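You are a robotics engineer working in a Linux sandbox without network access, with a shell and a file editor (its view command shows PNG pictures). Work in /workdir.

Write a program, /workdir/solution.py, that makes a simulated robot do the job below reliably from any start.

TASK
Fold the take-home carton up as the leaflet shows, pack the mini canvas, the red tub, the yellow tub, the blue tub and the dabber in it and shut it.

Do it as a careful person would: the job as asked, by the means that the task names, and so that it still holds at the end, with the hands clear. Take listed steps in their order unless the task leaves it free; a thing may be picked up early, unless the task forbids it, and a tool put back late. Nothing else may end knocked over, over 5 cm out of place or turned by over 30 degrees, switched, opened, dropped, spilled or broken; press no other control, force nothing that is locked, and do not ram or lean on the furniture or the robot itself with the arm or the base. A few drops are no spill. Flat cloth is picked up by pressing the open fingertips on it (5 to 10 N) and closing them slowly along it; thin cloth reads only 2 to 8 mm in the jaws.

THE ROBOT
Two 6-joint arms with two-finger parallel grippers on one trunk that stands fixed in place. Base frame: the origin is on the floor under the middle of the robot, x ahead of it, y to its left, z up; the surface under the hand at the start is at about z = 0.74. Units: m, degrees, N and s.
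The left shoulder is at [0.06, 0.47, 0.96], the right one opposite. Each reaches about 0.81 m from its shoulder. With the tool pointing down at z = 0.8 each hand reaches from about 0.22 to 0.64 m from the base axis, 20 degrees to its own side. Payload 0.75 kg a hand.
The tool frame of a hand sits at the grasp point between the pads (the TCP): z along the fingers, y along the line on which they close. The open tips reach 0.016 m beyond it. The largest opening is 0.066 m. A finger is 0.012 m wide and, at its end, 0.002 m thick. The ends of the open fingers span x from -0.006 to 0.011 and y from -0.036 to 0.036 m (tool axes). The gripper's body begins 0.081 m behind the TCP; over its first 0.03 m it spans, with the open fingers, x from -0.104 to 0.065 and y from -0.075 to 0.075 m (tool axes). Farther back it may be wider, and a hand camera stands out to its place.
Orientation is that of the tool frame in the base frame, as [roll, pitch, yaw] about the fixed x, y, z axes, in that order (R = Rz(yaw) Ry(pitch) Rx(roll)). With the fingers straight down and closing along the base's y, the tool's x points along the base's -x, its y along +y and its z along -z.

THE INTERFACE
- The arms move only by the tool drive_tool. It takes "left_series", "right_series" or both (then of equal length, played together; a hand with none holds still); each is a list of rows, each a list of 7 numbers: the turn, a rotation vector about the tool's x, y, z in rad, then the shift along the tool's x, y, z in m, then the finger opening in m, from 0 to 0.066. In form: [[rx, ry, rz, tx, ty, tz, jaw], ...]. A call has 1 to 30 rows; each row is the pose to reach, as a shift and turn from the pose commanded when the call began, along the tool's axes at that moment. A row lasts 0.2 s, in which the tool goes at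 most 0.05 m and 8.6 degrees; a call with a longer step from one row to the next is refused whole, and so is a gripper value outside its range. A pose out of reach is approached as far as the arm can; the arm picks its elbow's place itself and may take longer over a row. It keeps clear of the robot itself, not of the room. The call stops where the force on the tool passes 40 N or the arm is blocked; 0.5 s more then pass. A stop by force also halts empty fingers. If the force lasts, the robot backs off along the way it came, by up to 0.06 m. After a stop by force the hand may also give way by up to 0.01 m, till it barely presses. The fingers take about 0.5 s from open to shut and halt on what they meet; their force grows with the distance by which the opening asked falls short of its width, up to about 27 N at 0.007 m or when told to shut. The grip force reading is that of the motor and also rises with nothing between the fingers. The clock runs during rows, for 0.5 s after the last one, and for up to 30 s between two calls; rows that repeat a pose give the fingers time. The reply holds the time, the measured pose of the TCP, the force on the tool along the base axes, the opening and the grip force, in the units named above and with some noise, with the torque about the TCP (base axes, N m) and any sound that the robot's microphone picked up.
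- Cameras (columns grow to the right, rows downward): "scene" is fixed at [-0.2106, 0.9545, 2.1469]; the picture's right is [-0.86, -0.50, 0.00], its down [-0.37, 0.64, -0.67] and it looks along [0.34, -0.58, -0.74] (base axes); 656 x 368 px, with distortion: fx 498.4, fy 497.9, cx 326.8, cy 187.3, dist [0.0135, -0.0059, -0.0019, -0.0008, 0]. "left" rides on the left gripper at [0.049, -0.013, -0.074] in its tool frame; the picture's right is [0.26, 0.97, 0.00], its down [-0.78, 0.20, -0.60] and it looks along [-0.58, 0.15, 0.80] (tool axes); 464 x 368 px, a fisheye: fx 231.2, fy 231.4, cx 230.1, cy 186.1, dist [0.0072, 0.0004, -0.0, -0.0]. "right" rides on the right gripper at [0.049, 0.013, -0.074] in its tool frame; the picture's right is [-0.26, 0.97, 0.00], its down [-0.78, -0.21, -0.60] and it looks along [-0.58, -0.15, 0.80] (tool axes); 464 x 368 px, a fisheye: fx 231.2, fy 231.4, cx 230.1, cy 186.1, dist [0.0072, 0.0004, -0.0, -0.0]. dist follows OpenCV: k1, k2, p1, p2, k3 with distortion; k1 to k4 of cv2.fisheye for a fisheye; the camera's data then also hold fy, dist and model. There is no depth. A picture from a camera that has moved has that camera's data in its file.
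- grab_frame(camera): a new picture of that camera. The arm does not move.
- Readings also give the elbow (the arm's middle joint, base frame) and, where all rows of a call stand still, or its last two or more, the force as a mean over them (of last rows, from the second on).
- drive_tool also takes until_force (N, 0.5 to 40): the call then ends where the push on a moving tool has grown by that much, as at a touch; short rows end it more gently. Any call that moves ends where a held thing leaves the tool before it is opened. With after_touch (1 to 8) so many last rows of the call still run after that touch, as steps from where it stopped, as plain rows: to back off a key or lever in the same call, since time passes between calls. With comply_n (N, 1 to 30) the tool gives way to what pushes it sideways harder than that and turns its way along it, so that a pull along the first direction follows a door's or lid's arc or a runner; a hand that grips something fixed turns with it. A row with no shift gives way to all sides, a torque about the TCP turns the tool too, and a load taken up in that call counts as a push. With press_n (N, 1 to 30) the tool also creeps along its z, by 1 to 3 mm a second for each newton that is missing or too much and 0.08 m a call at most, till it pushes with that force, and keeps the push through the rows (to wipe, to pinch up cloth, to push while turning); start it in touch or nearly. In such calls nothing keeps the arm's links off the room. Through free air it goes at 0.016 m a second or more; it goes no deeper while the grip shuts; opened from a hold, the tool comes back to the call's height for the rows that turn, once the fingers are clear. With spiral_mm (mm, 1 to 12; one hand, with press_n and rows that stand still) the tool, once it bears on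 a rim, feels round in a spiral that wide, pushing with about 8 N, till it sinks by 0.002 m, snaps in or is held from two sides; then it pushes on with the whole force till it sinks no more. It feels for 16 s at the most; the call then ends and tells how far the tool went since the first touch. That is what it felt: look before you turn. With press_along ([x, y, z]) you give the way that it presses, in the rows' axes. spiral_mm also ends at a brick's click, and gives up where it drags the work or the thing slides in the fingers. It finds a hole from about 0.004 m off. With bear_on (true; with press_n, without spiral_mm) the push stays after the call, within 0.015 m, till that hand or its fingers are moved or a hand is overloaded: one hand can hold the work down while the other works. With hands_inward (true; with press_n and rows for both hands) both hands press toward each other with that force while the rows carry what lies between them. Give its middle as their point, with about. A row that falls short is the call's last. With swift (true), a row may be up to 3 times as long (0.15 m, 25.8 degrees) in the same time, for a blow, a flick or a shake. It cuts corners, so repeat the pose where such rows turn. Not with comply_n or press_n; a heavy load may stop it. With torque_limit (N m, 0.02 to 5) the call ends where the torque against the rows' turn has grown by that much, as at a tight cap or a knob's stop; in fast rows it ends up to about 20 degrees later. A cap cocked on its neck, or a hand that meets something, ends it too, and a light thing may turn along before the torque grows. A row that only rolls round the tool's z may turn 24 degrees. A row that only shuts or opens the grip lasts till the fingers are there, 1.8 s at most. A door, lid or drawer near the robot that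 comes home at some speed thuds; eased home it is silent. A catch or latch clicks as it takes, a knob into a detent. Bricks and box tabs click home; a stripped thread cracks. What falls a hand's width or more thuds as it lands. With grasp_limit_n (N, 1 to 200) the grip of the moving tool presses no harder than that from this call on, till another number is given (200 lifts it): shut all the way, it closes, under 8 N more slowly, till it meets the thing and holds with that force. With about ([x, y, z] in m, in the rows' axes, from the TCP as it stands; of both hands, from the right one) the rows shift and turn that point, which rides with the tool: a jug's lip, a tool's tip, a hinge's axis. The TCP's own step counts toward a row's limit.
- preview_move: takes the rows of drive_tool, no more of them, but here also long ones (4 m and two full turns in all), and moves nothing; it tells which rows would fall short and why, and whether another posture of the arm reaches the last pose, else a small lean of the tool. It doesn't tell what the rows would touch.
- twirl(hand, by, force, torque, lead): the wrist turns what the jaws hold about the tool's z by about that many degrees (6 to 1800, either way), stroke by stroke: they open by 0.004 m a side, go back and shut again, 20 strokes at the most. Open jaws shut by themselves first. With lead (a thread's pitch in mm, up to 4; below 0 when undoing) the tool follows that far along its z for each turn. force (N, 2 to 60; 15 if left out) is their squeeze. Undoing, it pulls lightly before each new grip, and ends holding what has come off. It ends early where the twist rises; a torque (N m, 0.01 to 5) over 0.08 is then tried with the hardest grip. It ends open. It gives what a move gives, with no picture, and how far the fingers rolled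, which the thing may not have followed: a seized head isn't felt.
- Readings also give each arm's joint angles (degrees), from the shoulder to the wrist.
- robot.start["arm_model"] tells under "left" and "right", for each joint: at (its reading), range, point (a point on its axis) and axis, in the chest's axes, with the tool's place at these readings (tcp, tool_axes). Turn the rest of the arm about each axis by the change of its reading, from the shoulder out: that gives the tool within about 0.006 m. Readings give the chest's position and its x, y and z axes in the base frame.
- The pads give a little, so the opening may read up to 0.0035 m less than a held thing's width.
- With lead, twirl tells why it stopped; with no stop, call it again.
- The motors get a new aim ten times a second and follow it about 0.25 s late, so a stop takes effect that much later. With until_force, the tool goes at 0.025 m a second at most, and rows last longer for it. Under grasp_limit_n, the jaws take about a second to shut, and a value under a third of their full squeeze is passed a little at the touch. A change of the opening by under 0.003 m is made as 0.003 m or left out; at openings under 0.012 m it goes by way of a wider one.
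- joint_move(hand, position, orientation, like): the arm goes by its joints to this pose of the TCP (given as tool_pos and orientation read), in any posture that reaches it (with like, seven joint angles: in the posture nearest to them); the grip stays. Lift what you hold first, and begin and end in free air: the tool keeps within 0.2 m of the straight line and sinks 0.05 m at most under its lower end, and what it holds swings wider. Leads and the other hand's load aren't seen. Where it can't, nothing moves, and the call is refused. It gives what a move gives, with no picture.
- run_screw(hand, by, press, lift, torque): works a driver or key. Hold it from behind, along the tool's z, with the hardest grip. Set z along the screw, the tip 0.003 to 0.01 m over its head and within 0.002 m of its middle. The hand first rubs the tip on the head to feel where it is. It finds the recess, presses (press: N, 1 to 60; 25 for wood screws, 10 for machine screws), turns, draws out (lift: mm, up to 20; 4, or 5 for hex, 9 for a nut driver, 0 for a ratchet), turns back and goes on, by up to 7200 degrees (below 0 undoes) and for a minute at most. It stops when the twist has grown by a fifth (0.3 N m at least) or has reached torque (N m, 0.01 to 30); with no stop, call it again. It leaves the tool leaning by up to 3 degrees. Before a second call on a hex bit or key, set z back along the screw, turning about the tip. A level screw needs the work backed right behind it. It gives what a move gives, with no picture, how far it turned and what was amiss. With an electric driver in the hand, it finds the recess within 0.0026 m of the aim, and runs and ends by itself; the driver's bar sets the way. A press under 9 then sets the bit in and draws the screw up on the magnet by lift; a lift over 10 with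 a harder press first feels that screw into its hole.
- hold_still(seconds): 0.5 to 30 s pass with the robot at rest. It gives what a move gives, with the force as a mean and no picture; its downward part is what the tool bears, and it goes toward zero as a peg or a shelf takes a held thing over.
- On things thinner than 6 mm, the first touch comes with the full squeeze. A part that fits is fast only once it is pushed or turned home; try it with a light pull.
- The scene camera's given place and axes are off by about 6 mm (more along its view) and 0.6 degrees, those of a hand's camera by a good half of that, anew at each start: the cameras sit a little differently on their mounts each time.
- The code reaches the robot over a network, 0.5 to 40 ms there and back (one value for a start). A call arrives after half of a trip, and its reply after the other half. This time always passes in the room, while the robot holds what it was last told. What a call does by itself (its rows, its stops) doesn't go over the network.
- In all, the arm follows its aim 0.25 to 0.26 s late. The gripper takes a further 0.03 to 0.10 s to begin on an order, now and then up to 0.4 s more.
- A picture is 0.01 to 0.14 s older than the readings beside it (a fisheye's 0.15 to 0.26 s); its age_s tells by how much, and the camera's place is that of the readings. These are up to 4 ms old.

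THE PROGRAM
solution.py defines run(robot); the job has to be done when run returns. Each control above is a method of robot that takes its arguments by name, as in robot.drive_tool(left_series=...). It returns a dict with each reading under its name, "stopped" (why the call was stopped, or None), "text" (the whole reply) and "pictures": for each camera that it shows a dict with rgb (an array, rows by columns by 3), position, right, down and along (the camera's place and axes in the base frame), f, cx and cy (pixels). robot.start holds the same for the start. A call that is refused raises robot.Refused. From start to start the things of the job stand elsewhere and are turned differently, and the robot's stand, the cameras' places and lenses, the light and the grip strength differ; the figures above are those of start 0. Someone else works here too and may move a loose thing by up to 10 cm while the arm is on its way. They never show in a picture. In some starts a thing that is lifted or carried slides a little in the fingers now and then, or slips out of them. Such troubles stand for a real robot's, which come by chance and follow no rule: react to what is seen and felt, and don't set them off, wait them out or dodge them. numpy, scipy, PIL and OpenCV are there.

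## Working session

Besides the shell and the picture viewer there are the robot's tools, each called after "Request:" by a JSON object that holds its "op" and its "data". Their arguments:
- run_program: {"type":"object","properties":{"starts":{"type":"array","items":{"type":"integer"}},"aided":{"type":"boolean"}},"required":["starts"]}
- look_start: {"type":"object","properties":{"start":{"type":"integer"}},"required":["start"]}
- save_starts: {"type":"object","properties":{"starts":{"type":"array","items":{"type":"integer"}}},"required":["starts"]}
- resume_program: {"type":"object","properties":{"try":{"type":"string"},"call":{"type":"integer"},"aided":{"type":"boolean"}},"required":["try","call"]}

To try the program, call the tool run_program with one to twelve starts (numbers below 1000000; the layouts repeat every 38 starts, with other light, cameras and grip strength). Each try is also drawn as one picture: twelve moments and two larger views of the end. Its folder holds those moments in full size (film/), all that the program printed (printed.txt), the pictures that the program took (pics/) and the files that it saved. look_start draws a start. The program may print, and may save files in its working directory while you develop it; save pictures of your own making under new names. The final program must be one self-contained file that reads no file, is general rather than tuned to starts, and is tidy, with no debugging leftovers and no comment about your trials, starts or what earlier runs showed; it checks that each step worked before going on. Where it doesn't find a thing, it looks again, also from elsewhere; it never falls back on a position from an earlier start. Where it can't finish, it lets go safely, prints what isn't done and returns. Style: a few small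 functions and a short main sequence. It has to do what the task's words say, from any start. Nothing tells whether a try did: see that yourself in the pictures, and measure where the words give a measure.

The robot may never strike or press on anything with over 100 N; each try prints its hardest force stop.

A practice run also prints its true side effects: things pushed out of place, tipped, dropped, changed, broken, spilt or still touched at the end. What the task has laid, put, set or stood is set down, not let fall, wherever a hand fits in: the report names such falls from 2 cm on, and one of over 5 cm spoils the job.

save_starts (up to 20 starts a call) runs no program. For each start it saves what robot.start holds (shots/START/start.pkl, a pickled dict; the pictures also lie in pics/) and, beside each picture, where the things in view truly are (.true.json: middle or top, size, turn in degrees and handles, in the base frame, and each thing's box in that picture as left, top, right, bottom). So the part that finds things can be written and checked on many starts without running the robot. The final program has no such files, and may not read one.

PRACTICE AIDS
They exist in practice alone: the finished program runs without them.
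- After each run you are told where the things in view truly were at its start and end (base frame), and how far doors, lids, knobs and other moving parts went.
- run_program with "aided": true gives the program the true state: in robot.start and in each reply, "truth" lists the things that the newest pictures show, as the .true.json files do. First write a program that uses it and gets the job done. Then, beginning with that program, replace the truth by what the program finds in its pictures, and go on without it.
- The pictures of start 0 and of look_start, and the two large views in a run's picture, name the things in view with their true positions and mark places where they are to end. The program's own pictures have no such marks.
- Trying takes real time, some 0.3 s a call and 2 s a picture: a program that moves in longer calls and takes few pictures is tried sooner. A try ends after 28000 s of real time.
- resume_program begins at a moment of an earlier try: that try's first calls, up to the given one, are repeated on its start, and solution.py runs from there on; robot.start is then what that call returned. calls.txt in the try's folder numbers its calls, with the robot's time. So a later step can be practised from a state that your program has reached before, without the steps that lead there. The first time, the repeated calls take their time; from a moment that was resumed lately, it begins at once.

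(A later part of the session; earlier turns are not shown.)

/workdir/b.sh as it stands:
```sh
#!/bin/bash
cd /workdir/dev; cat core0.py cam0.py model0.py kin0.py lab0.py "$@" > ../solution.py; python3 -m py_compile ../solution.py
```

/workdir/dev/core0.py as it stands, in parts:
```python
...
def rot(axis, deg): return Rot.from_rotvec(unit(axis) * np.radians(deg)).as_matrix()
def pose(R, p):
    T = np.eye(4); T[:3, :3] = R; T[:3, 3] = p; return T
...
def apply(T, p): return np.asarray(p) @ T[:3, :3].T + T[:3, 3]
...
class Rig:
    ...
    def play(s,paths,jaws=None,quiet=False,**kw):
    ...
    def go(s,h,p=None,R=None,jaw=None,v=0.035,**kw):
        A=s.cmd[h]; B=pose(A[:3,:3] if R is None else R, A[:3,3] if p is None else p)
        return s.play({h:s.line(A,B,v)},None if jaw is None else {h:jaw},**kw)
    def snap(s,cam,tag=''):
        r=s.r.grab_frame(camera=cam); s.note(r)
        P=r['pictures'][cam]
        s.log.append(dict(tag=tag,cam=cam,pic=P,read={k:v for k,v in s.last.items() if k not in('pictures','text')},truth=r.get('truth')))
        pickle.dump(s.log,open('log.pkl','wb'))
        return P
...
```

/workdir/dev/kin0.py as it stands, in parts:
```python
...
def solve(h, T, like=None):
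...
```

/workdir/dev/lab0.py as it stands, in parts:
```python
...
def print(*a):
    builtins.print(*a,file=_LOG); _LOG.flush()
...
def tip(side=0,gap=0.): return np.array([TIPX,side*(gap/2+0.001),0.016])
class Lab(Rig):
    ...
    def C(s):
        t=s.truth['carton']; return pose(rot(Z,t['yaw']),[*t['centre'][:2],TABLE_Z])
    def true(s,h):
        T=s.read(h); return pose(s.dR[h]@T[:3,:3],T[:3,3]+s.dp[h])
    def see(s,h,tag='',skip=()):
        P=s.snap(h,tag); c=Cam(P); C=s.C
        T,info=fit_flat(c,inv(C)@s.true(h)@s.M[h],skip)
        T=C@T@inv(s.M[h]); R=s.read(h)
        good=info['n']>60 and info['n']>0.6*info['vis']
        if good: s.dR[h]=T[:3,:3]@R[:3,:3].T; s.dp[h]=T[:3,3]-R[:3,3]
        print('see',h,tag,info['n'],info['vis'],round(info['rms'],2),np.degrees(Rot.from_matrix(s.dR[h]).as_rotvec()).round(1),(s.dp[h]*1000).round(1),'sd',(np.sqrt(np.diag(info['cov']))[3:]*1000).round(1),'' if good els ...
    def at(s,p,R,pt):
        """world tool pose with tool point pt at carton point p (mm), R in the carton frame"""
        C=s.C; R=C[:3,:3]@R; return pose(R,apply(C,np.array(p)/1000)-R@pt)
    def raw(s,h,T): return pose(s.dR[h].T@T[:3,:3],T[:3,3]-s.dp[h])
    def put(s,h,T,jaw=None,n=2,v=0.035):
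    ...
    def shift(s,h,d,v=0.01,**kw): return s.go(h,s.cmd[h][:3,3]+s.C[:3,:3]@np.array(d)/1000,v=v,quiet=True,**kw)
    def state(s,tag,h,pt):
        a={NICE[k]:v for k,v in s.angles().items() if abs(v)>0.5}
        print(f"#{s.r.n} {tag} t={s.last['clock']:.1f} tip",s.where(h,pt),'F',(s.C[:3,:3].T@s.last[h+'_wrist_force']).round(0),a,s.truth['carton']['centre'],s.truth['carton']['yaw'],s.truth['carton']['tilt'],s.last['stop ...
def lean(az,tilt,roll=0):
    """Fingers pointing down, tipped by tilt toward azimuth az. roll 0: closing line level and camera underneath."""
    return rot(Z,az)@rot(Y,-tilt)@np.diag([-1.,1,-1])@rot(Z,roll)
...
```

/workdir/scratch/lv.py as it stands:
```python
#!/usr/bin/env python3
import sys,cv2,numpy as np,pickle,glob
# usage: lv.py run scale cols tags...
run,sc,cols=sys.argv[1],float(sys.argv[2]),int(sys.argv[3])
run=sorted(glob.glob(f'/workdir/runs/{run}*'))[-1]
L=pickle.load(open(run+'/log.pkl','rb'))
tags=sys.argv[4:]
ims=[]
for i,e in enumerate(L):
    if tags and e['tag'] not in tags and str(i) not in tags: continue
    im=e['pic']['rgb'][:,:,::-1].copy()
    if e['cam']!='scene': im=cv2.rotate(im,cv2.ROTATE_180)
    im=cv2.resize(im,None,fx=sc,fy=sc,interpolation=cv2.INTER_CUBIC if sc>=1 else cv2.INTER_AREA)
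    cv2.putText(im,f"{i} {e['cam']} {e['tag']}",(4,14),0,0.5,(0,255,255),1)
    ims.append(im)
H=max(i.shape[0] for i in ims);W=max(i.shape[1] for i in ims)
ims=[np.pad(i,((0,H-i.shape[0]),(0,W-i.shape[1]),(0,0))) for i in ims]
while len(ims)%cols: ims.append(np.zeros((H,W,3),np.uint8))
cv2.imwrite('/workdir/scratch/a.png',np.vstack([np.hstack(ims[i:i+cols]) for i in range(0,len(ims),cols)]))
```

View /workdir/scratch/a.png

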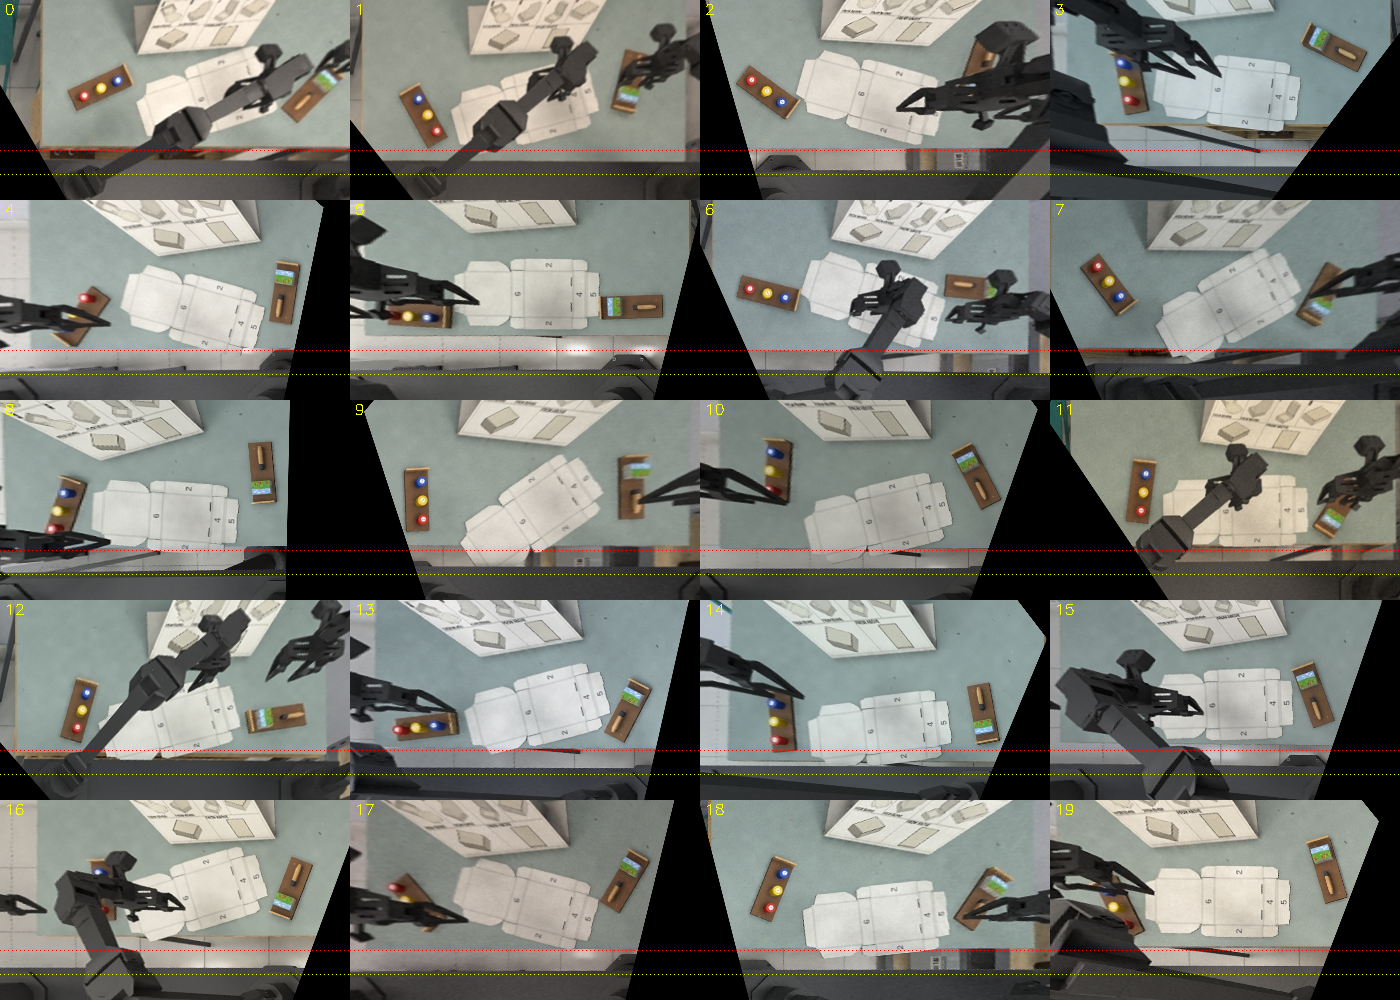

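```bash
cd /workdir; cat > dev/e6.py <<'E'
def pinch_lift(g,name,edge,out,press,gaps,h='right',step=4,skip=()):
    """edge: carton point (mm) on the edge, out: azimuth of its outward normal"""
    G=lambda: f'gap {g.last[h+"_finger_gap"]*1000:.1f} grip {g.last[h+"_grasp_force"]} M {(g.C[:3,:3].T@g.last[h+"_ft_torque"]).round(2)}'
    o=rot(Z,out)@X
    cands=[lean(out+s,0,0) for s in(90,-90)]
    R=min(cands,key=lambda R:abs(solve(h,g.at([*edge,0],R,tip()))[0][5]))
    so=1 if R[:,1]@o>0 else -1
    p=np.array([*edge,0.])+o*4; po=tip(so,0.066)
    g.put(h,g.at(p+[0,0,25],R,po),jaw=0.066,n=0); g.see(h,name,skip)
    g.put(h,g.at(p+[0,0,7],R,po),n=2); g.see(h,name,skip); g.put(h,g.at(p+[0,0,6],R,po),n=1)
    g.state(name+' hover',h,po)
    g.shift(h,[0,0,-8]); g.state(name+' down '+G(),h,po)
    g.go(h,jaw=0.060,quiet=True); g.state(name+' close '+G(),h,tip(so,0.06))
    g.shift(h,[0,0,-press]); g.state(name+' press '+G(),h,tip(so,0.06))
    ax=g.C[:3,:3]@np.cross(o,Z)
    for k,gp in enumerate(gaps):
        T=g.cmd[h]; c=apply(T,tip(-so,g.jaw[h]))+[0,0,press/1000]; Q=rot(ax,step)
        T=pose(Q,c-Q@c)@T@pose(np.eye(3),[0,-so*(g.jaw[h]-gp)/2,0])
        g.play({h:[T]},{h:gp},quiet=True); g.state(f'roll {k*step+step} '+G(),h,tip(so,gp))
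        if k in (2,6): g.snap(h,name+' roll')
    g.play({h:[pose(g.cmd[h][:3,:3],g.cmd[h][:3,3]+[0,0,press/1000])]},{h:0.066},quiet=True)
    g.shift(h,[0,0,50],v=0.02); g.state('free',h,po); g.snap(h,'free'); g.state('free',h,po)
def main(g):
    pinch_lift(g,'side',[-140,-20],180,6,[.060,.057,.057,.057,.057,.057,.054,.054,.054,.054])
    pinch_lift(g,'ear',[113,-152],-90,2,[.060,.057,.057,.057,.057,.057,.057,.057,.054,.054],skip=('sideL','fearL','bearL'))
    pinch_lift(g,'inner',[0,-196],-90,5,[.060,.057,.057,.057,.057,.057,.054,.054,.054,.054],skip=('sideL','fearL','bearL','fearR'))
E
./b.sh e6.py
```

```text
(no output)
```

Request:
{"op": "run_program", "data": {"starts": [15], "aided": true}}

```text
start 15: the program ran to its end; ended at 56 s after 77 calls; force stops 0; side effects: none; picture: runs/013_start15/film.png
truly, at the start (base frame, m): take-home carton middle [0.418, -0.075, 0.741], turned 2.0 degrees; mini canvas middle [0.511, -0.337, 0.754], turned -70.0 degrees; take-home carton inside top [0.418, -0.073, 0.743], turned 2.0 degrees; red tub middle [0.462, 0.522, 0.756], turned 165.0 degrees; yellow tub middle [0.444, 0.453, 0.756], turned -155.0 degrees; blue tub middle [0.426, 0.383, 0.756], turned -115.0 degrees; dabber middle [0.401, -0.372, 0.754], turned 20.0 degrees; take-home carton left side middle [0.303, -0.08, 0.741], turned to 0.0 degrees (shut 90.0, open 0.0); take-home carton left front ear middle [0.308, -0.202, 0.741], turned to -0.0 degrees (shut 90.0, open 0.0); take-home carton left back ear middle [0.298, 0.04, 0.741], turned to 0.0 degrees (shut 90.0, open 0.0); take-home carton front wall middle [0.423, -0.196, 0.741], turned to -0.0 degrees (shut 90.0, open 0.0); take-home carton back wall middle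 [0.413, 0.046, 0.741], turned to -0.0 degrees (shut 90.0, open 0.0); take-home carton wall top middle [0.424, -0.223, 0.741], turned to -0.0 degrees (shut 90.0, open 0.0); take-home carton inner wall middle [0.425, -0.25, 0.741], turned to 0.0 degrees (shut 90.0, open 0.0); take-home carton right side middle [0.534, -0.07, 0.741], turned to 0.0 degrees (shut 90.0, open 0.0); take-home carton lid flap middle [0.404, 0.272, 0.741], turned to 0.0 degrees (shut 90.0, open 0.0)
truly, at the end (base frame, m): take-home carton middle [0.417, -0.071, 0.742], turned 2.0 degrees; mini canvas middle [0.511, -0.337, 0.754], turned -70.0 degrees; take-home carton inside top [0.417, -0.07, 0.743], turned 2.0 degrees; red tub middle [0.462, 0.522, 0.756], turned 165.0 degrees; yellow tub middle [0.444, 0.453, 0.756], turned -155.0 degrees; blue tub middle [0.426, 0.383, 0.756], turned -115.0 degrees; dabber middle [0.401, -0.372, 0.754], turned 20.0 degrees; take-home carton wall top middle [0.422, -0.22, 0.742], turned to 0.3 degrees (shut 90.0, open 0.0); take-home carton front wall middle [0.421, -0.192, 0.741], turned to -0.0 degrees (shut 90.0, open 0.0); take-home carton inner wall middle [0.423, -0.246, 0.742], turned to -0.1 degrees (shut 90.0, open 0.0); take-home carton left front ear middle [0.306, -0.198, 0.742], turned to 0.1 degrees (shut 90.0, open 0.0); take-home carton right front ear middle [0.537, -0.19, 0.742], turned to 0.0 degrees (shut 90.0, open 0.0); canvas board middle [0.455, -0.358, 0.749], turned -70.0 degrees; take-home carton left side middle [0.302, -0.075, 0.742], turned to 0.1 degrees (shut 90.0, open 0.0); take-home carton right side middle [0.533, -0.068, 0.742], turned to 0.0 degrees (shut 90.0, open 0.0); take-home carton back wall middle [0.414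, 0.049, 0.741], turned to -0.0 degrees (shut 90.0, open 0.0)
truly, parts that move: take-home carton left side turns from 90 (shut) to 0 (open) degrees: 0 at the start, 0 to 0.1 on the way, 0.1 at the end; take-home carton left front ear turns from 90 (shut) to 0 (open) degrees: -0 at the start, -0 to 0.1 on the way, 0.1 at the end; take-home carton left back ear turns from 90 (shut) to 0 (open) degrees: 0 at the start, 0 to 0 on the way, 0 at the end; take-home carton front wall turns from 90 (shut) to 0 (open) degrees: -0 at the start, -0 to 0.1 on the way, -0 at the end; take-home carton back wall turns from 90 (shut) to 0 (open) degrees: -0 at the start, -0 to -0 on the way, -0 at the end; take-home carton wall top turns from 90 (shut) to 0 (open) degrees: -0 at the start, -0 to 0.3 on the way, 0.3 at the end; take-home carton inner wall turns from 90 (shut) to 0 (open) degrees: 0 at the start, -0.1 to 0 on the way, -0.1 at the end; take-home carton right side turns from 90 (shut) to 0 (open) degrees: 0 at the start, 0 to 0 on the way, 0 at the end
```

```bash
cd /workdir; cut -c1-200 runs/013*/log.txt | tail -n +3; python3 scratch/lv.py 013 1.3 3 1 2 3 6 7 8 11 12 13
```

```text
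see right side 200 205 0.27 [ 1.2  1.  -1.8] [ 0.  -1.8  4.9] sd [0.5 1.9 1. ] 
see right side 162 166 0.25 [ 1.   0.9 -0.2] [ 0.3 -4.1  1.8] sd [0.3 2.  0.9] 
#7 side hover t=6.0 tip [-143.6  -20.6    5.6] F [-3. -5.  1.] {} [0.418, -0.075, 0.742] 2.0 0 
#8 side down gap 65.6 grip 0.0 M [-0.19 -0.14  0.06] t=6.7 tip [-142.8  -19.4    4.2] F [-5. -6.  8.] {} [0.418, -0.075, 0.742] 2.0 0 
#9 side close gap 61.3 grip 3.8 M [-0.05 -0.2  -0.02] t=7.4 tip [-138.9  -18.3    3.9] F [-5. -7.  8.] {} [0.418, -0.075, 0.741] 2.0 0 
#10 side press gap 61.0 grip 2.9 M [-0.31 -0.28 -0.17] t=8.1 tip [-139.4  -18.4    3.5] F [-6. -7. 16.] {} [0.419, -0.074, 0.741] 2.0 0 
#11 roll 4 gap 59.1 grip 0.0 M [-0.08 -0.47 -0.16] t=8.8 tip [-138.5  -18.4    7.1] F [-8. -9. 14.] {} [0.419, -0.074, 0.741] 2.0 0 
#12 roll 8 gap 55.4 grip 0.0 M [-0.11 -0.43 -0.19] t=10.0 tip [-134.9  -19.5   10.9] F [-7. -9. 14.] {} [0.419, -0.073, 0.741] 2.0 0 
#13 roll 12 gap 55.4 grip 0.0 M [-0.11 -0.42 -0.2 ] t=10.9 tip [-134.6  -19.6   14.7] F [-6. -8. 13.] {} [0.419, -0.073, 0.741] 2.0 0 
#15 roll 16 gap 57.0 grip 0.1 M [-0.32 -0.12 -0.2 ] t=12.2 tip [-134.1  -20.1   19. ] F [-1. -4. 13.] {} [0.419, -0.073, 0.741] 2.0 0 
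#16 roll 20 gap 57.0 grip 0.0 M [-0.18 -0.38 -0.19] t=12.9 tip [-133.3  -20.9   22.7] F [-7. -9. 13.] {} [0.419, -0.073, 0.741] 2.0 0 
#17 roll 24 gap 57.0 grip 0.0 M [-0.19 -0.35 -0.14] t=13.6 tip [-131.8  -21.    26.5] F [-7. -9. 13.] {} [0.419, -0.073, 0.741] 2.0 0 
#18 roll 28 gap 53.2 grip 0.1 M [-0.16 -0.25 -0.09] t=14.3 tip [-126.9  -21.3   28.4] F [-6. -8. 11.] {} [0.418, -0.073, 0.741] 2.0 0 
#20 roll 32 gap 53.2 grip 0.2 M [-0.17 -0.27 -0.14] t=15.0 tip [-125.   -21.4   31.8] F [-6. -8. 11.] {} [0.418, -0.073, 0.741] 2.0 0 
#21 roll 36 gap 52.9 grip 0.0 M [-0.22 -0.25 -0.16] t=15.7 tip [-122.9  -21.5   34.9] F [ -7. -10.  12.] {} [0.418, -0.073, 0.741] 2.0 0 
#22 roll 40 gap 52.9 grip 0.1 M [-0.24 -0.25 -0.13] t=16.6 tip [-120.6  -21.6   38. ] F [-6. -9. 12.] {} [0.418, -0.073, 0.741] 2.0 0 
#24 free t=18.9 tip [-129.8  -23.9   79.5] F [ 8.  7. -5.] {} [0.419, -0.072, 0.741] 2.0 0 
#25 free t=18.9 tip [-129.8  -23.9   79.5] F [ 8.  7. -5.] {} [0.419, -0.072, 0.741] 2.0 0 
see right ear 36 36 0.15 [ 1.   0.9 -0.2] [ 0.3 -4.1  1.8] sd [1.8 0.9 1.5] BAD
see right ear 36 36 0.11 [ 1.   0.9 -0.2] [ 0.3 -4.1  1.8] sd [0.9 0.6 1. ] BAD
#33 ear hover t=25.9 tip [ 112.5 -154.9    7. ] F [-12.  -6.   2.] {} [0.419, -0.072, 0.742] 2.0 0 
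#34 ear down gap 65.9 grip 0.5 M [-0.22  0.25  0.01] t=26.6 tip [ 111.9 -154.3    4.4] F [-13.  -6.   9.] {} [0.42, -0.072, 0.742] 2.0 0 
#35 ear close gap 60.2 grip 0.2 M [-0.18  0.17  0.02] t=27.6 tip [ 113.2 -154.2    4.3] F [-12.  -7.   8.] {} [0.42, -0.07, 0.742] 2.0 0 
#36 ear press gap 60.2 grip 0.6 M [-0.23  0.19  0.  ] t=28.2 tip [ 109.9 -155.9    4.3] F [-12.  -7.   9.] {} [0.421, -0.07, 0.742] 3.0 0 
#37 roll 4 gap 59.7 grip 0.1 M [0.22 0.03 0.09] t=29.0 tip [ 111.6 -155.     7. ] F [-12.  -8.   8.] {} [0.421, -0.07, 0.742] 3.0 0 
#38 roll 8 gap 56.4 grip 0.1 M [0.28 0.04 0.11] t=30.2 tip [ 111.  -152.    11.2] F [-12.  -7.   8.] {} [0.422, -0.07, 0.742] 3.0 0 
#39 roll 12 gap 56.2 grip 0.1 M [0.26 0.05 0.14] t=30.9 tip [ 111.7 -151.4   16.2] F [-12.  -8.   9.] {} [0.422, -0.07, 0.742] 3.0 0 
#41 roll 16 gap 56.2 grip 0.0 M [0.26 0.11 0.1 ] t=31.6 tip [ 112.3 -150.2   20.7] F [-14. -10.   9.] {} [0.422, -0.07, 0.742] 3.0 0 
#42 roll 20 gap 56.4 grip 0.0 M [0.26 0.01 0.02] t=32.3 tip [ 112.4 -149.1   24.5] F [-12.  -9.   7.] {} [0.422, -0.07, 0.742] 3.0 0 
   !! ['right hand out of reach, approached as far as the arm can: row 1 (row 1: joint 2 at its end (1 is at the shoulder); short by 0.003 m and 4.0 degrees)']
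#43 roll 24 gap 56.4 grip 0.0 M [0.29 0.02 0.06] t=33.0 tip [ 112.4 -149.    24.6] F [-12.  -8.   7.] {} [0.422, -0.07, 0.742] 3.0 0 
   !! ['right hand out of reach, approached as far as the arm can: row 1 (row 1: joint 2 at its end (1 is at the shoulder); short by 0.003 m and 3.0 degrees)']
#44 roll 28 gap 56.4 grip 0.1 M [ 0.26 -0.05  0.05] t=33.7 tip [ 112.5 -148.5   25.7] F [-10.  -8.   6.] {} [0.421, -0.071, 0.742] 3.0 0 
   !! ['right hand out of reach, approached as far as the arm can: row 1 (row 1: joint 2 at its end (1 is at the shoulder); short by 0.003 m and 4.0 degrees)']
#46 roll 32 gap 56.2 grip 0.1 M [0.28 0.09 0.11] t=34.4 tip [ 112.7 -148.1   26. ] F [10.  7.  6.] {} [0.421, -0.071, 0.742] 3.0 0 
   !! ['right hand out of reach, approached as far as the arm can: row 1 (row 1: joint 2 at its end (1 is at the shoulder); short by 0.003 m and 4.0 degrees)']
#47 roll 36 gap 53.2 grip 0.0 M [ 0.26 -0.01  0.08] t=35.6 tip [ 113.9 -144.7   25.9] F [-6. -5.  6.] {} [0.421, -0.071, 0.742] 2.0 0 
   !! ['right hand out of reach, approached as far as the arm can: row 1 (row 1: joint 2 at its end (1 is at the shoulder); short by 0.002 m and 4.0 degrees)']
#48 roll 40 gap 52.9 grip 0.0 M [0.3  0.17 0.02] t=36.3 tip [ 113.8 -144.6   25.9] F [12.  8.  7.] {} [0.421, -0.071, 0.742] 2.0 0 
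#50 free t=38.6 tip [ 107.3 -157.    56. ] F [ 0.  0. -5.] {} [0.419, -0.07, 0.742] 2.0 0 
#51 free t=38.6 tip [ 107.3 -157.    56. ] F [ 0.  0. -5.] {} [0.419, -0.07, 0.742] 2.0 0 
see right inner 41 41 0.12 [ 1.   0.9 -0.2] [ 0.3 -4.1  1.8] sd [4.6 3.3 5.5] BAD
see right inner 31 33 0.28 [ 1.   0.9 -0.2] [ 0.3 -4.1  1.8] sd [5.7 3.  5.3] BAD
#59 inner hover t=43.8 tip [  -1.  -201.4    4.5] F [ 1. -1.  3.] {} [0.419, -0.07, 0.742] 2.0 0 
#60 inner down gap 65.6 grip 0.0 M [-0.15  0.27  0.06] t=44.5 tip [  -0.8 -201.3    4.4] F [-3. -3. 15.] {} [0.419, -0.07, 0.742] 2.0 0 
#61 inner close gap 61.6 grip 4.5 M [-0.09  0.29  0.01] t=45.4 tip [  -0.5 -198.1    4.4] F [-4. -3. 14.] {} [0.419, -0.07, 0.742] 2.0 0 
#62 inner press gap 61.6 grip 5.1 M [-0.36  0.43  0.  ] t=46.1 tip [  -0.3 -198.2    4.4] F [-6. -3. 23.] {} [0.419, -0.07, 0.742] 2.0 0 
#63 roll 4 gap 58.6 grip 0.0 M [0.73 0.11 0.17] t=46.8 tip [   0.1 -196.4    8. ] F [-9. -7. 21.] {} [0.419, -0.07, 0.742] 2.0 0 
#64 roll 8 gap 58.3 grip 0.1 M [0.64 0.08 0.18] t=47.5 tip [   0.9 -194.5   12.6] F [-9. -8. 21.] {} [0.419, -0.07, 0.742] 2.0 0 
#65 roll 12 gap 58.3 grip 0.1 M [0.68 0.09 0.12] t=48.2 tip [   1.2 -193.9   17.2] F [-8. -6. 20.] {} [0.419, -0.07, 0.742] 2.0 0 
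#67 roll 16 gap 58.3 grip 0.0 M [0.58 0.05 0.18] t=49.1 tip [   1.9 -192.8   22.1] F [-6. -6. 18.] {} [0.419, -0.07, 0.742] 2.0 0 
#68 roll 20 gap 58.1 grip 0.2 M [0.58 0.07 0.03] t=49.9 tip [   2.5 -191.5   26.2] F [-6. -5. 19.] {} [0.419, -0.07, 0.742] 2.0 0 
#69 roll 24 gap 57.8 grip 0.1 M [0.54 0.09 0.04] t=50.5 tip [   2.9 -189.6   30.3] F [-6. -6. 19.] {} [0.419, -0.07, 0.742] 2.0 0 
#70 roll 28 gap 52.4 grip 0.1 M [0.51 0.06 0.03] t=51.8 tip [   2.2 -183.2   32.7] F [-4. -4. 20.] {} [0.42, -0.071, 0.742] 2.0 0 
#72 roll 32 gap 52.1 grip 0.1 M [0.53 0.16 0.05] t=52.5 tip [   2.4 -180.7   36.7] F [-4. -2. 19.] {} [0.42, -0.071, 0.742] 2.0 0 
#73 roll 36 gap 52.1 grip 0.0 M [0.44 0.1  0.04] t=53.3 tip [   2.7 -178.3   40.2] F [-3. -3. 18.] {} [0.42, -0.071, 0.742] 2.0 0 
#74 roll 40 gap 52.1 grip 0.1 M [ 0.46  0.1  -0.02] t=54.0 tip [   2.8 -175.9   43.3] F [-3. -2. 17.] {} [0.42, -0.071, 0.742] 2.0 0 
#76 free t=56.3 tip [  -0.1 -186.4   77.2] F [ 7.  8. -4.] {} [0.417, -0.071, 0.742] 2.0 0 
#77 free t=56.3 tip [  -0.1 -186.4   77.2] F [ 7.  8. -4.] {} [0.417, -0.071, 0.742] 2.0 0 
```

View /workdir/scratch/a.png

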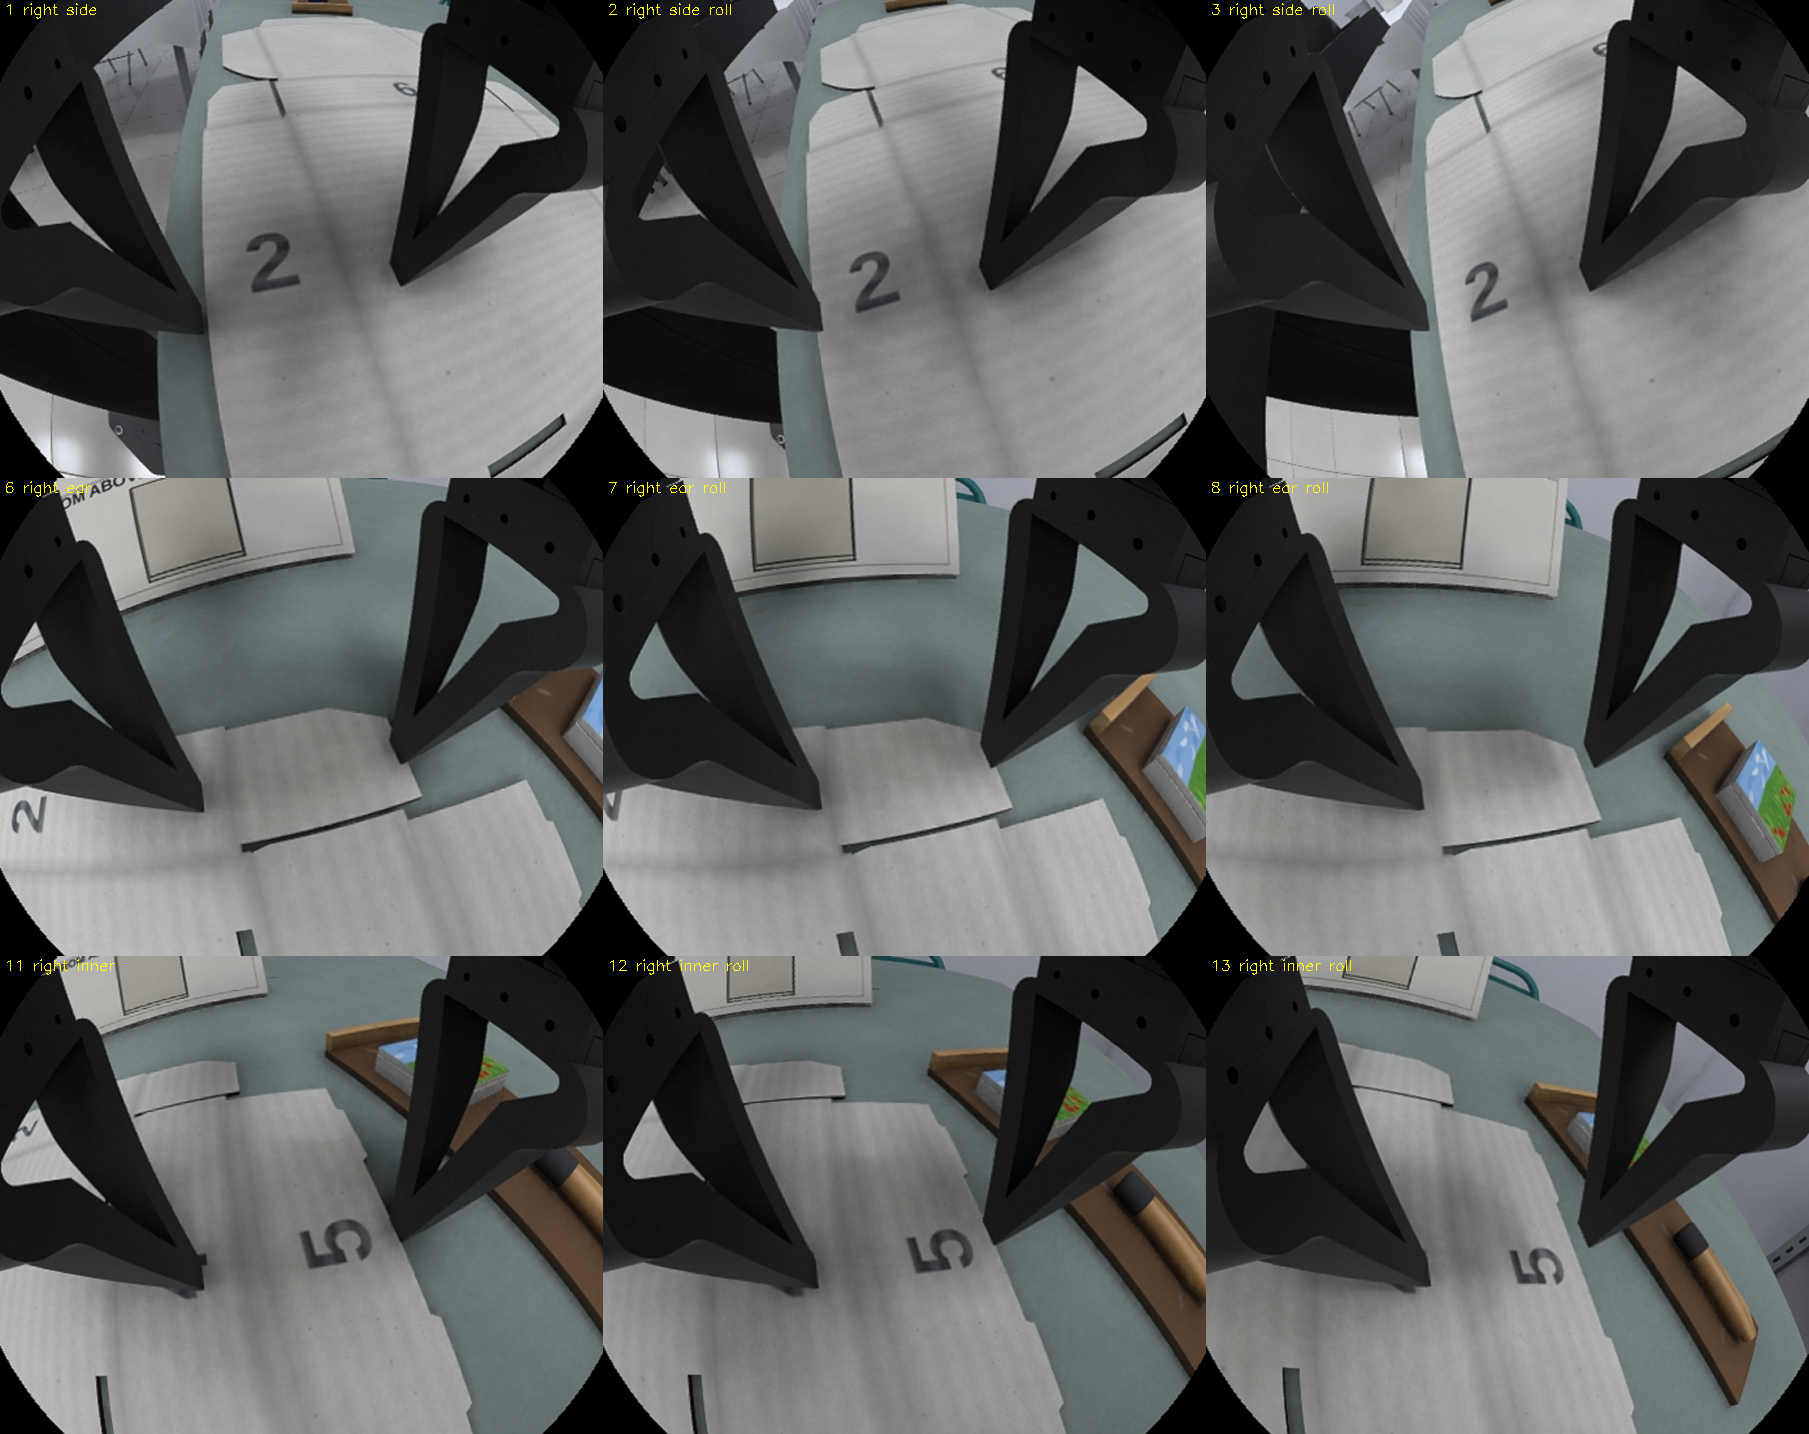

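```bash
cd /workdir; python3 - <<'E'
import json
for t in json.load(open('shots/3/pics/000_scene.true.json'))['things'][:2]: print(t)
E
cat > dev/e7.py <<'E'
def best(g,h,p,Rs,pt):
    return min(Rs,key=lambda R:abs(solve(h,g.at(p,R,pt))[0][5]))
def main(g):
    h='right'
    g.put(h,g.at([-60,-60,110],lean(60,10),tip()),n=0); g.see(h,'hover')
    Rl=lean(-90,30)
    g.put('left',g.at([15,60,40],Rl,tip()),n=0); g.see('left','hover')
    g.put('left',g.at([15,60,5],Rl,tip()),n=1); g.shift('left',[0,0,-9]); g.state('hold','left',tip())
    R=best(g,h,[-150,-30,0],[lean(15,45,90),lean(15,45,-90)],tip()); lo=1 if R[2,1]<0 else -1; pt=tip(lo,0.066)
    g.put(h,g.at([-165,-35,30],R,pt),n=0); g.see(h,'edge')
    g.put(h,g.at([-165,-35,-14],R,pt),n=0); g.put(h,g.at([-132,-30,-14],R,pt),n=1); g.snap(h,'under'); g.state('under',h,pt)
    off=g.cmd[h][:3,3]-g.raw(h,g.at([-132,-30,-14],R,pt))[:3,3]; now=[-15]
    def arc(b,tag):
        a=now[0]; now[0]=b; P=[]
        for t in np.radians(np.linspace(a,b,int(abs(b-a)/15)+2)[1:]):
            T=g.raw(h,g.at([-91.5-38*np.cos(t)-2*np.sin(t),-30,1.4+38*np.sin(t)-2*np.cos(t)],R,pt)); P.append(T)
        g.play({h:P},quiet=True); g.state(f'{tag} {b}',h,pt)
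    for a,b in ((10,-15),(25,-10),(50,0),(90,20),(120,40),(155,60)):
        arc(a,'push')
        if a in(50,120): g.snap(h,'push')
        arc(b,'back')
    g.snap(h,'end'); g.r.hold_still(seconds=3); g.snap('left','end'); g.shift(h,[-10,0,10]); g.state('end',h,pt)
E
./b.sh e7.py
```

```text
{'name': 'take-home carton', 'centre': [0.48, -0.109, 0.741], 'size': [0.183, 0.193, 0.003], 'yaw': -6.0, 'tilt': 0, 'foot_top_z': [0.74, 0.743], 'box': [221, 201, 334, 277]}
{'name': 'mini canvas', 'centre': [0.686, -0.398, 0.754], 'size': [0.07, 0.05, 0.016], 'yaw': -26.0, 'tilt': 0, 'foot_top_z': [0.746, 0.762], 'box': [417, 252, 460, 279]}
```

Request:
{"op": "run_program", "data": {"starts": [3,41,79], "aided": true}}

```text
start 3: the program ran to its end; ended at 30 s after 27 calls; force stops 3, the hardest at 40 N; side effects: th box left side is still touched; picture: runs/014_start3/film.png
truly, at the start (base frame, m): take-home carton middle [0.48, -0.109, 0.741], turned -6.0 degrees; mini canvas middle [0.686, -0.398, 0.754], turned -26.0 degrees; take-home carton inside top [0.48, -0.108, 0.743], turned -6.0 degrees; red tub middle [0.441, 0.325, 0.756], turned -79.0 degrees; yellow tub middle [0.511, 0.338, 0.756], turned -39.0 degrees; blue tub middle [0.582, 0.352, 0.756], turned 1.0 degrees; dabber middle [0.632, -0.499, 0.754], turned 64.0 degrees; take-home carton left lid wing middle [0.401, 0.14, 0.741], turned to 0.0 degrees (shut 90.0, open 0.0); take-home carton left front ear middle [0.351, -0.218, 0.741], turned to -0.0 degrees (shut 90.0, open 0.0); take-home carton front wall middle [0.466, -0.229, 0.741], turned to -0.0 degrees (shut 90.0, open 0.0); take-home carton wall top middle [0.463, -0.257, 0.741], turned to -0.0 degrees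 (shut 90.0, open 0.0); take-home carton left back ear middle [0.378, 0.023, 0.741], turned to 0.0 degrees (shut 90.0, open 0.0); take-home carton inner wall middle [0.46, -0.283, 0.741], turned to 0.0 degrees (shut 90.0, open 0.0); take-home carton left side middle [0.365, -0.097, 0.741], turned to -0.0 degrees (shut 90.0, open 0.0); take-home carton lid middle [0.506, 0.126, 0.741], turned to 0.0 degrees (shut 90.0, open 0.0); take-home carton back wall middle [0.493, 0.011, 0.741], turned to -0.0 degrees (shut 90.0, open 0.0)
truly, at the end (base frame, m): take-home carton middle [0.741, -0.041, 0.762], turned 15.0 degrees; mini canvas middle [0.686, -0.398, 0.754], turned -26.0 degrees; take-home carton inside top [0.74, -0.039, 0.764], turned 15.0 degrees; red tub middle [0.441, 0.325, 0.756], turned -79.0 degrees; yellow tub middle [0.511, 0.338, 0.756], turned -39.0 degrees; blue tub middle [0.582, 0.352, 0.756], turned 1.0 degrees; dabber middle [0.632, -0.499, 0.754], turned 64.0 degrees; take-home carton left side middle [0.63, -0.071, 0.779], turned to 0.1 degrees (shut 90.0, open 0.0); take-home carton left front ear middle [0.663, -0.189, 0.78], turned to 0.0 degrees (shut 90.0, open 0.0); take-home carton left back ear middle [0.599, 0.045, 0.778], turned to 0.0 degrees (shut 90.0, open 0.0); take-home carton front wall middle [0.773, -0.157, 0.763], turned to -0.0 degrees (shut 90.0, open 0.0); take-home carton wall top middle [0.78, -0.184, 0.763], turned to -0.0 degrees (shut 90.0, open 0.0); take-home carton back wall middle [0.709, 0.076, 0.761], turned to -0.3 degrees (shut 90.0, open 0.0); take-home carton inner wall middle [0.787, -0.21, 0.763], turned to -0.0 degrees (shut 90.0, open 0.0); take-home carton left lid wing middle [0.576, 0.163, 0.776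], turned to 0.0 degrees (shut 90.0, open 0.0); take-home carton right side middle [0.851, -0.011, 0.745], turned to 0.0 degrees (shut 90.0, open 0.0)
truly, parts that move: take-home carton left lid wing turns from 90 (shut) to 0 (open) degrees: 0 at the start, 0 to 0 on the way, 0 at the end; take-home carton left front ear turns from 90 (shut) to 0 (open) degrees: -0 at the start, -0 to -0 on the way, 0 at the end; take-home carton front wall turns from 90 (shut) to 0 (open) degrees: -0 at the start, -0 to -0 on the way, -0 at the end; take-home carton wall top turns from 90 (shut) to 0 (open) degrees: -0 at the start, -0 to -0 on the way, -0 at the end; take-home carton left back ear turns from 90 (shut) to 0 (open) degrees: 0 at the start, 0 to 0 on the way, 0 at the end; take-home carton inner wall turns from 90 (shut) to 0 (open) degrees: 0 at the start, 0 to 0 on the way, -0 at the end; take-home carton left side turns from 90 (shut) to 0 (open) degrees: -0 at the start, -0 to 0.1 on the way, 0.1 at the end; take-home carton lid turns from 90 (shut) to 0 (open) degrees: 0 at the start, 0 to 0.1 on the way, 0 at the end

start 41: the program ran to its end; ended at 26 s after 25 calls; force stops 2, the hardest at 40 N; side effects: th box left side is still touched; picture: runs/014_start41/film.png
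truly, at the start (base frame, m): take-home carton middle [0.48, -0.109, 0.741], turned -6.0 degrees; mini canvas middle [0.686, -0.398, 0.754], turned -26.0 degrees; take-home carton inside top [0.48, -0.108, 0.743], turned -6.0 degrees; red tub middle [0.441, 0.325, 0.756], turned -79.0 degrees; yellow tub middle [0.511, 0.338, 0.756], turned -39.0 degrees; blue tub middle [0.582, 0.352, 0.756], turned 1.0 degrees; dabber middle [0.632, -0.499, 0.754], turned 64.0 degrees; take-home carton left front ear middle [0.351, -0.218, 0.741], turned to -0.0 degrees (shut 90.0, open 0.0); take-home carton left lid wing middle [0.401, 0.14, 0.741], turned to 0.0 degrees (shut 90.0, open 0.0); take-home carton front wall middle [0.466, -0.229, 0.741], turned to -0.0 degrees (shut 90.0, open 0.0); take-home carton wall top middle [0.463, -0.257, 0.741], turned to -0.0 degrees (shut 90.0, open 0.0); take-home carton left side middle [0.365, -0.097, 0.741], turned to -0.0 degrees (shut 90.0, open 0.0); take-home carton inner wall middle [0.46, -0.283, 0.741], turned to 0.0 degrees (shut 90.0, open 0.0); take-home carton left back ear middle [0.378, 0.023, 0.741], turned to 0.0 degrees (shut 90.0, open 0.0); take-home carton lid middle [0.506, 0.126, 0.741], turned to 0.0 degrees (shut 90.0, open 0.0); take-home carton right front ear middle [0.581, -0.244, 0.741], turned to -0.0 degrees (shut 90.0, open 0.0)
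truly, at the end (base frame, m): take-home carton middle [0.63, -0.065, 0.764], turned 9.0 degrees; mini canvas middle [0.686, -0.398, 0.754], turned -26.0 degrees; take-home carton inside top [0.63, -0.064, 0.766], turned 9.0 degrees; red tub middle [0.441, 0.325, 0.756], turned -79.0 degrees; yellow tub middle [0.511, 0.338, 0.756], turned -39.0 degrees; blue tub middle [0.582, 0.352, 0.756], turned 1.0 degrees; dabber middle [0.632, -0.499, 0.754], turned 64.0 degrees; take-home carton left side middle [0.517, -0.082, 0.782], turned to 0.2 degrees (shut 90.0, open 0.0); take-home carton left back ear middle [0.499, 0.036, 0.78], turned to 0.0 degrees (shut 90.0, open 0.0); take-home carton left front ear middle [0.535, -0.203, 0.784], turned to 0.0 degrees (shut 90.0, open 0.0); take-home carton back wall middle [0.611, 0.054, 0.762], turned to -0.0 degrees (shut 90.0, open 0.0); take-home carton front wall middle [0.648, -0.185, 0.766], turned to -0.0 degrees (shut 90.0, open 0.0); take-home carton wall top middle [0.652, -0.212, 0.767], turned to -0.0 degrees (shut 90.0, open 0.0); take-home carton inner wall middle [0.656, -0.238, 0.767], turned to -0.0 degrees (shut 90.0, open 0.0); take-home carton left lid wing middle [0.49, 0.156, 0.777], turned to -0.0 degrees (shut 90.0, open 0.0); take-home carton lid middle [0.594, 0.168, 0.761], turned to 0.6 degrees (shut 90.0, open 0.0)
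truly, parts that move: take-home carton left front ear turns from 90 (shut) to 0 (open) degrees: -0 at the start, -0 to -0 on the way, 0 at the end; take-home carton left lid wing turns from 90 (shut) to 0 (open) degrees: 0 at the start, 0 to 0 on the way, -0 at the end; take-home carton front wall turns from 90 (shut) to 0 (open) degrees: -0 at the start, -0 to -0 on the way, -0 at the end; take-home carton wall top turns from 90 (shut) to 0 (open) degrees: -0 at the start, -0 to -0 on the way, -0 at the end; take-home carton left side turns from 90 (shut) to 0 (open) degrees: -0 at the start, -0 to 0.2 on the way, 0.2 at the end; take-home carton inner wall turns from 90 (shut) to 0 (open) degrees: 0 at the start, 0 to 0 on the way, -0 at the end; take-home carton left back ear turns from 90 (shut) to 0 (open) degrees: 0 at the start, 0 to 0 on the way, 0 at the end; take-home carton lid turns from 90 (shut) to 0 (open) degrees: 0 at the start, 0 to 0.6 on the way, 0.6 at the end

start 79: the program ran to its end; ended at 27 s after 25 calls; force stops 2, the hardest at 40 N; side effects: th box left side is still touched; picture: runs/014_start79/film.png
truly, at the start (base frame, m): take-home carton middle [0.48, -0.109, 0.741], turned -6.0 degrees; mini canvas middle [0.686, -0.398, 0.754], turned -26.0 degrees; take-home carton inside top [0.48, -0.108, 0.743], turned -6.0 degrees; red tub middle [0.441, 0.325, 0.756], turned -79.0 degrees; yellow tub middle [0.511, 0.338, 0.756], turned -39.0 degrees; blue tub middle [0.582, 0.352, 0.756], turned 1.0 degrees; dabber middle [0.632, -0.499, 0.754], turned 64.0 degrees; take-home carton left side middle [0.365, -0.097, 0.741], turned to -0.0 degrees (shut 90.0, open 0.0); take-home carton left front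 ear middle [0.351, -0.218, 0.741], turned to -0.0 degrees (shut 90.0, open 0.0); take-home carton left back ear middle [0.378, 0.023, 0.741], turned to 0.0 degrees (shut 90.0, open 0.0); take-home carton front wall middle [0.466, -0.229, 0.741], turned to -0.0 degrees (shut 90.0, open 0.0); take-home carton wall top middle [0.463, -0.257, 0.741], turned to -0.0 degrees (shut 90.0, open 0.0); take-home carton inner wall middle [0.46, -0.283, 0.741], turned to 0.0 degrees (shut 90.0, open 0.0); take-home carton back wall middle [0.493, 0.011, 0.741], turned to -0.0 degrees (shut 90.0, open 0.0); take-home carton left lid wing middle [0.401, 0.14, 0.741], turned to 0.0 degrees (shut 90.0, open 0.0); take-home carton right side middle [0.595, -0.122, 0.741], turned to 0.0 degrees (shut 90.0, open 0.0)
truly, at the end (base frame, m): take-home carton middle [0.601, -0.051, 0.777], turned 15.0 degrees; mini canvas middle [0.686, -0.398, 0.754], turned -26.0 degrees; take-home carton inside top [0.601, -0.049, 0.778], turned 15.0 degrees; red tub middle [0.44, 0.327, 0.756], turned -77.0 degrees; yellow tub middle [0.51, 0.342, 0.756], turned -37.0 degrees; blue tub middle [0.58, 0.358, 0.756], turned 2.0 degrees; dabber middle [0.632, -0.499, 0.754], turned 64.0 degrees; take-home carton left side middle [0.49, -0.081, 0.78], turned to 3.6 degrees (shut 90.0, open 0.0); take-home carton left back ear middle [0.459, 0.031, 0.751], turned to 1.3 degrees (shut 90.0, open 0.0); take-home carton left front ear middle [0.522, -0.195, 0.811], turned to 0.0 degrees (shut 90.0, open 0.0); take-home carton back wall middle [0.57, 0.062, 0.749], turned to 6.8 degrees (shut 90.0, open 0.0); take-home carton front wall middle [0.633, -0.163, 0.807], turned to -0.0 degrees (shut 90.0, open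 0.0); take-home carton wall top middle [0.64, -0.189, 0.814], turned to -0.0 degrees (shut 90.0, open 0.0); take-home carton inner wall middle [0.647, -0.214, 0.82], turned to -0.0 degrees (shut 90.0, open 0.0); take-home carton left lid wing middle [0.437, 0.149, 0.747], turned to -0.0 degrees (shut 90.0, open 0.0); take-home carton right side middle [0.713, -0.02, 0.774], turned to 0.0 degrees (shut 90.0, open 0.0)
truly, parts that move: take-home carton left side turns from 90 (shut) to 0 (open) degrees: -0 at the start, -0 to 3.8 on the way, 3.6 at the end; take-home carton left front ear turns from 90 (shut) to 0 (open) degrees: -0 at the start, -0 to -0 on the way, 0 at the end; take-home carton left back ear turns from 90 (shut) to 0 (open) degrees: 0 at the start, 0 to 1.3 on the way, 1.3 at the end; take-home carton front wall turns from 90 (shut) to 0 (open) degrees: -0 at the start, -0 to -0 on the way, -0 at the end; take-home carton wall top turns from 90 (shut) to 0 (open) degrees: -0 at the start, -0 to -0 on the way, -0 at the end; take-home carton inner wall turns from 90 (shut) to 0 (open) degrees: 0 at the start, 0 to 0 on the way, -0 at the end; take-home carton back wall turns from 90 (shut) to 0 (open) degrees: -0 at the start, -0.3 to 6.9 on the way, 6.8 at the end; take-home carton left lid wing turns from 90 (shut) to 0 (open) degrees: 0 at the start, 0 to 0 on the way, -0 at the end
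```

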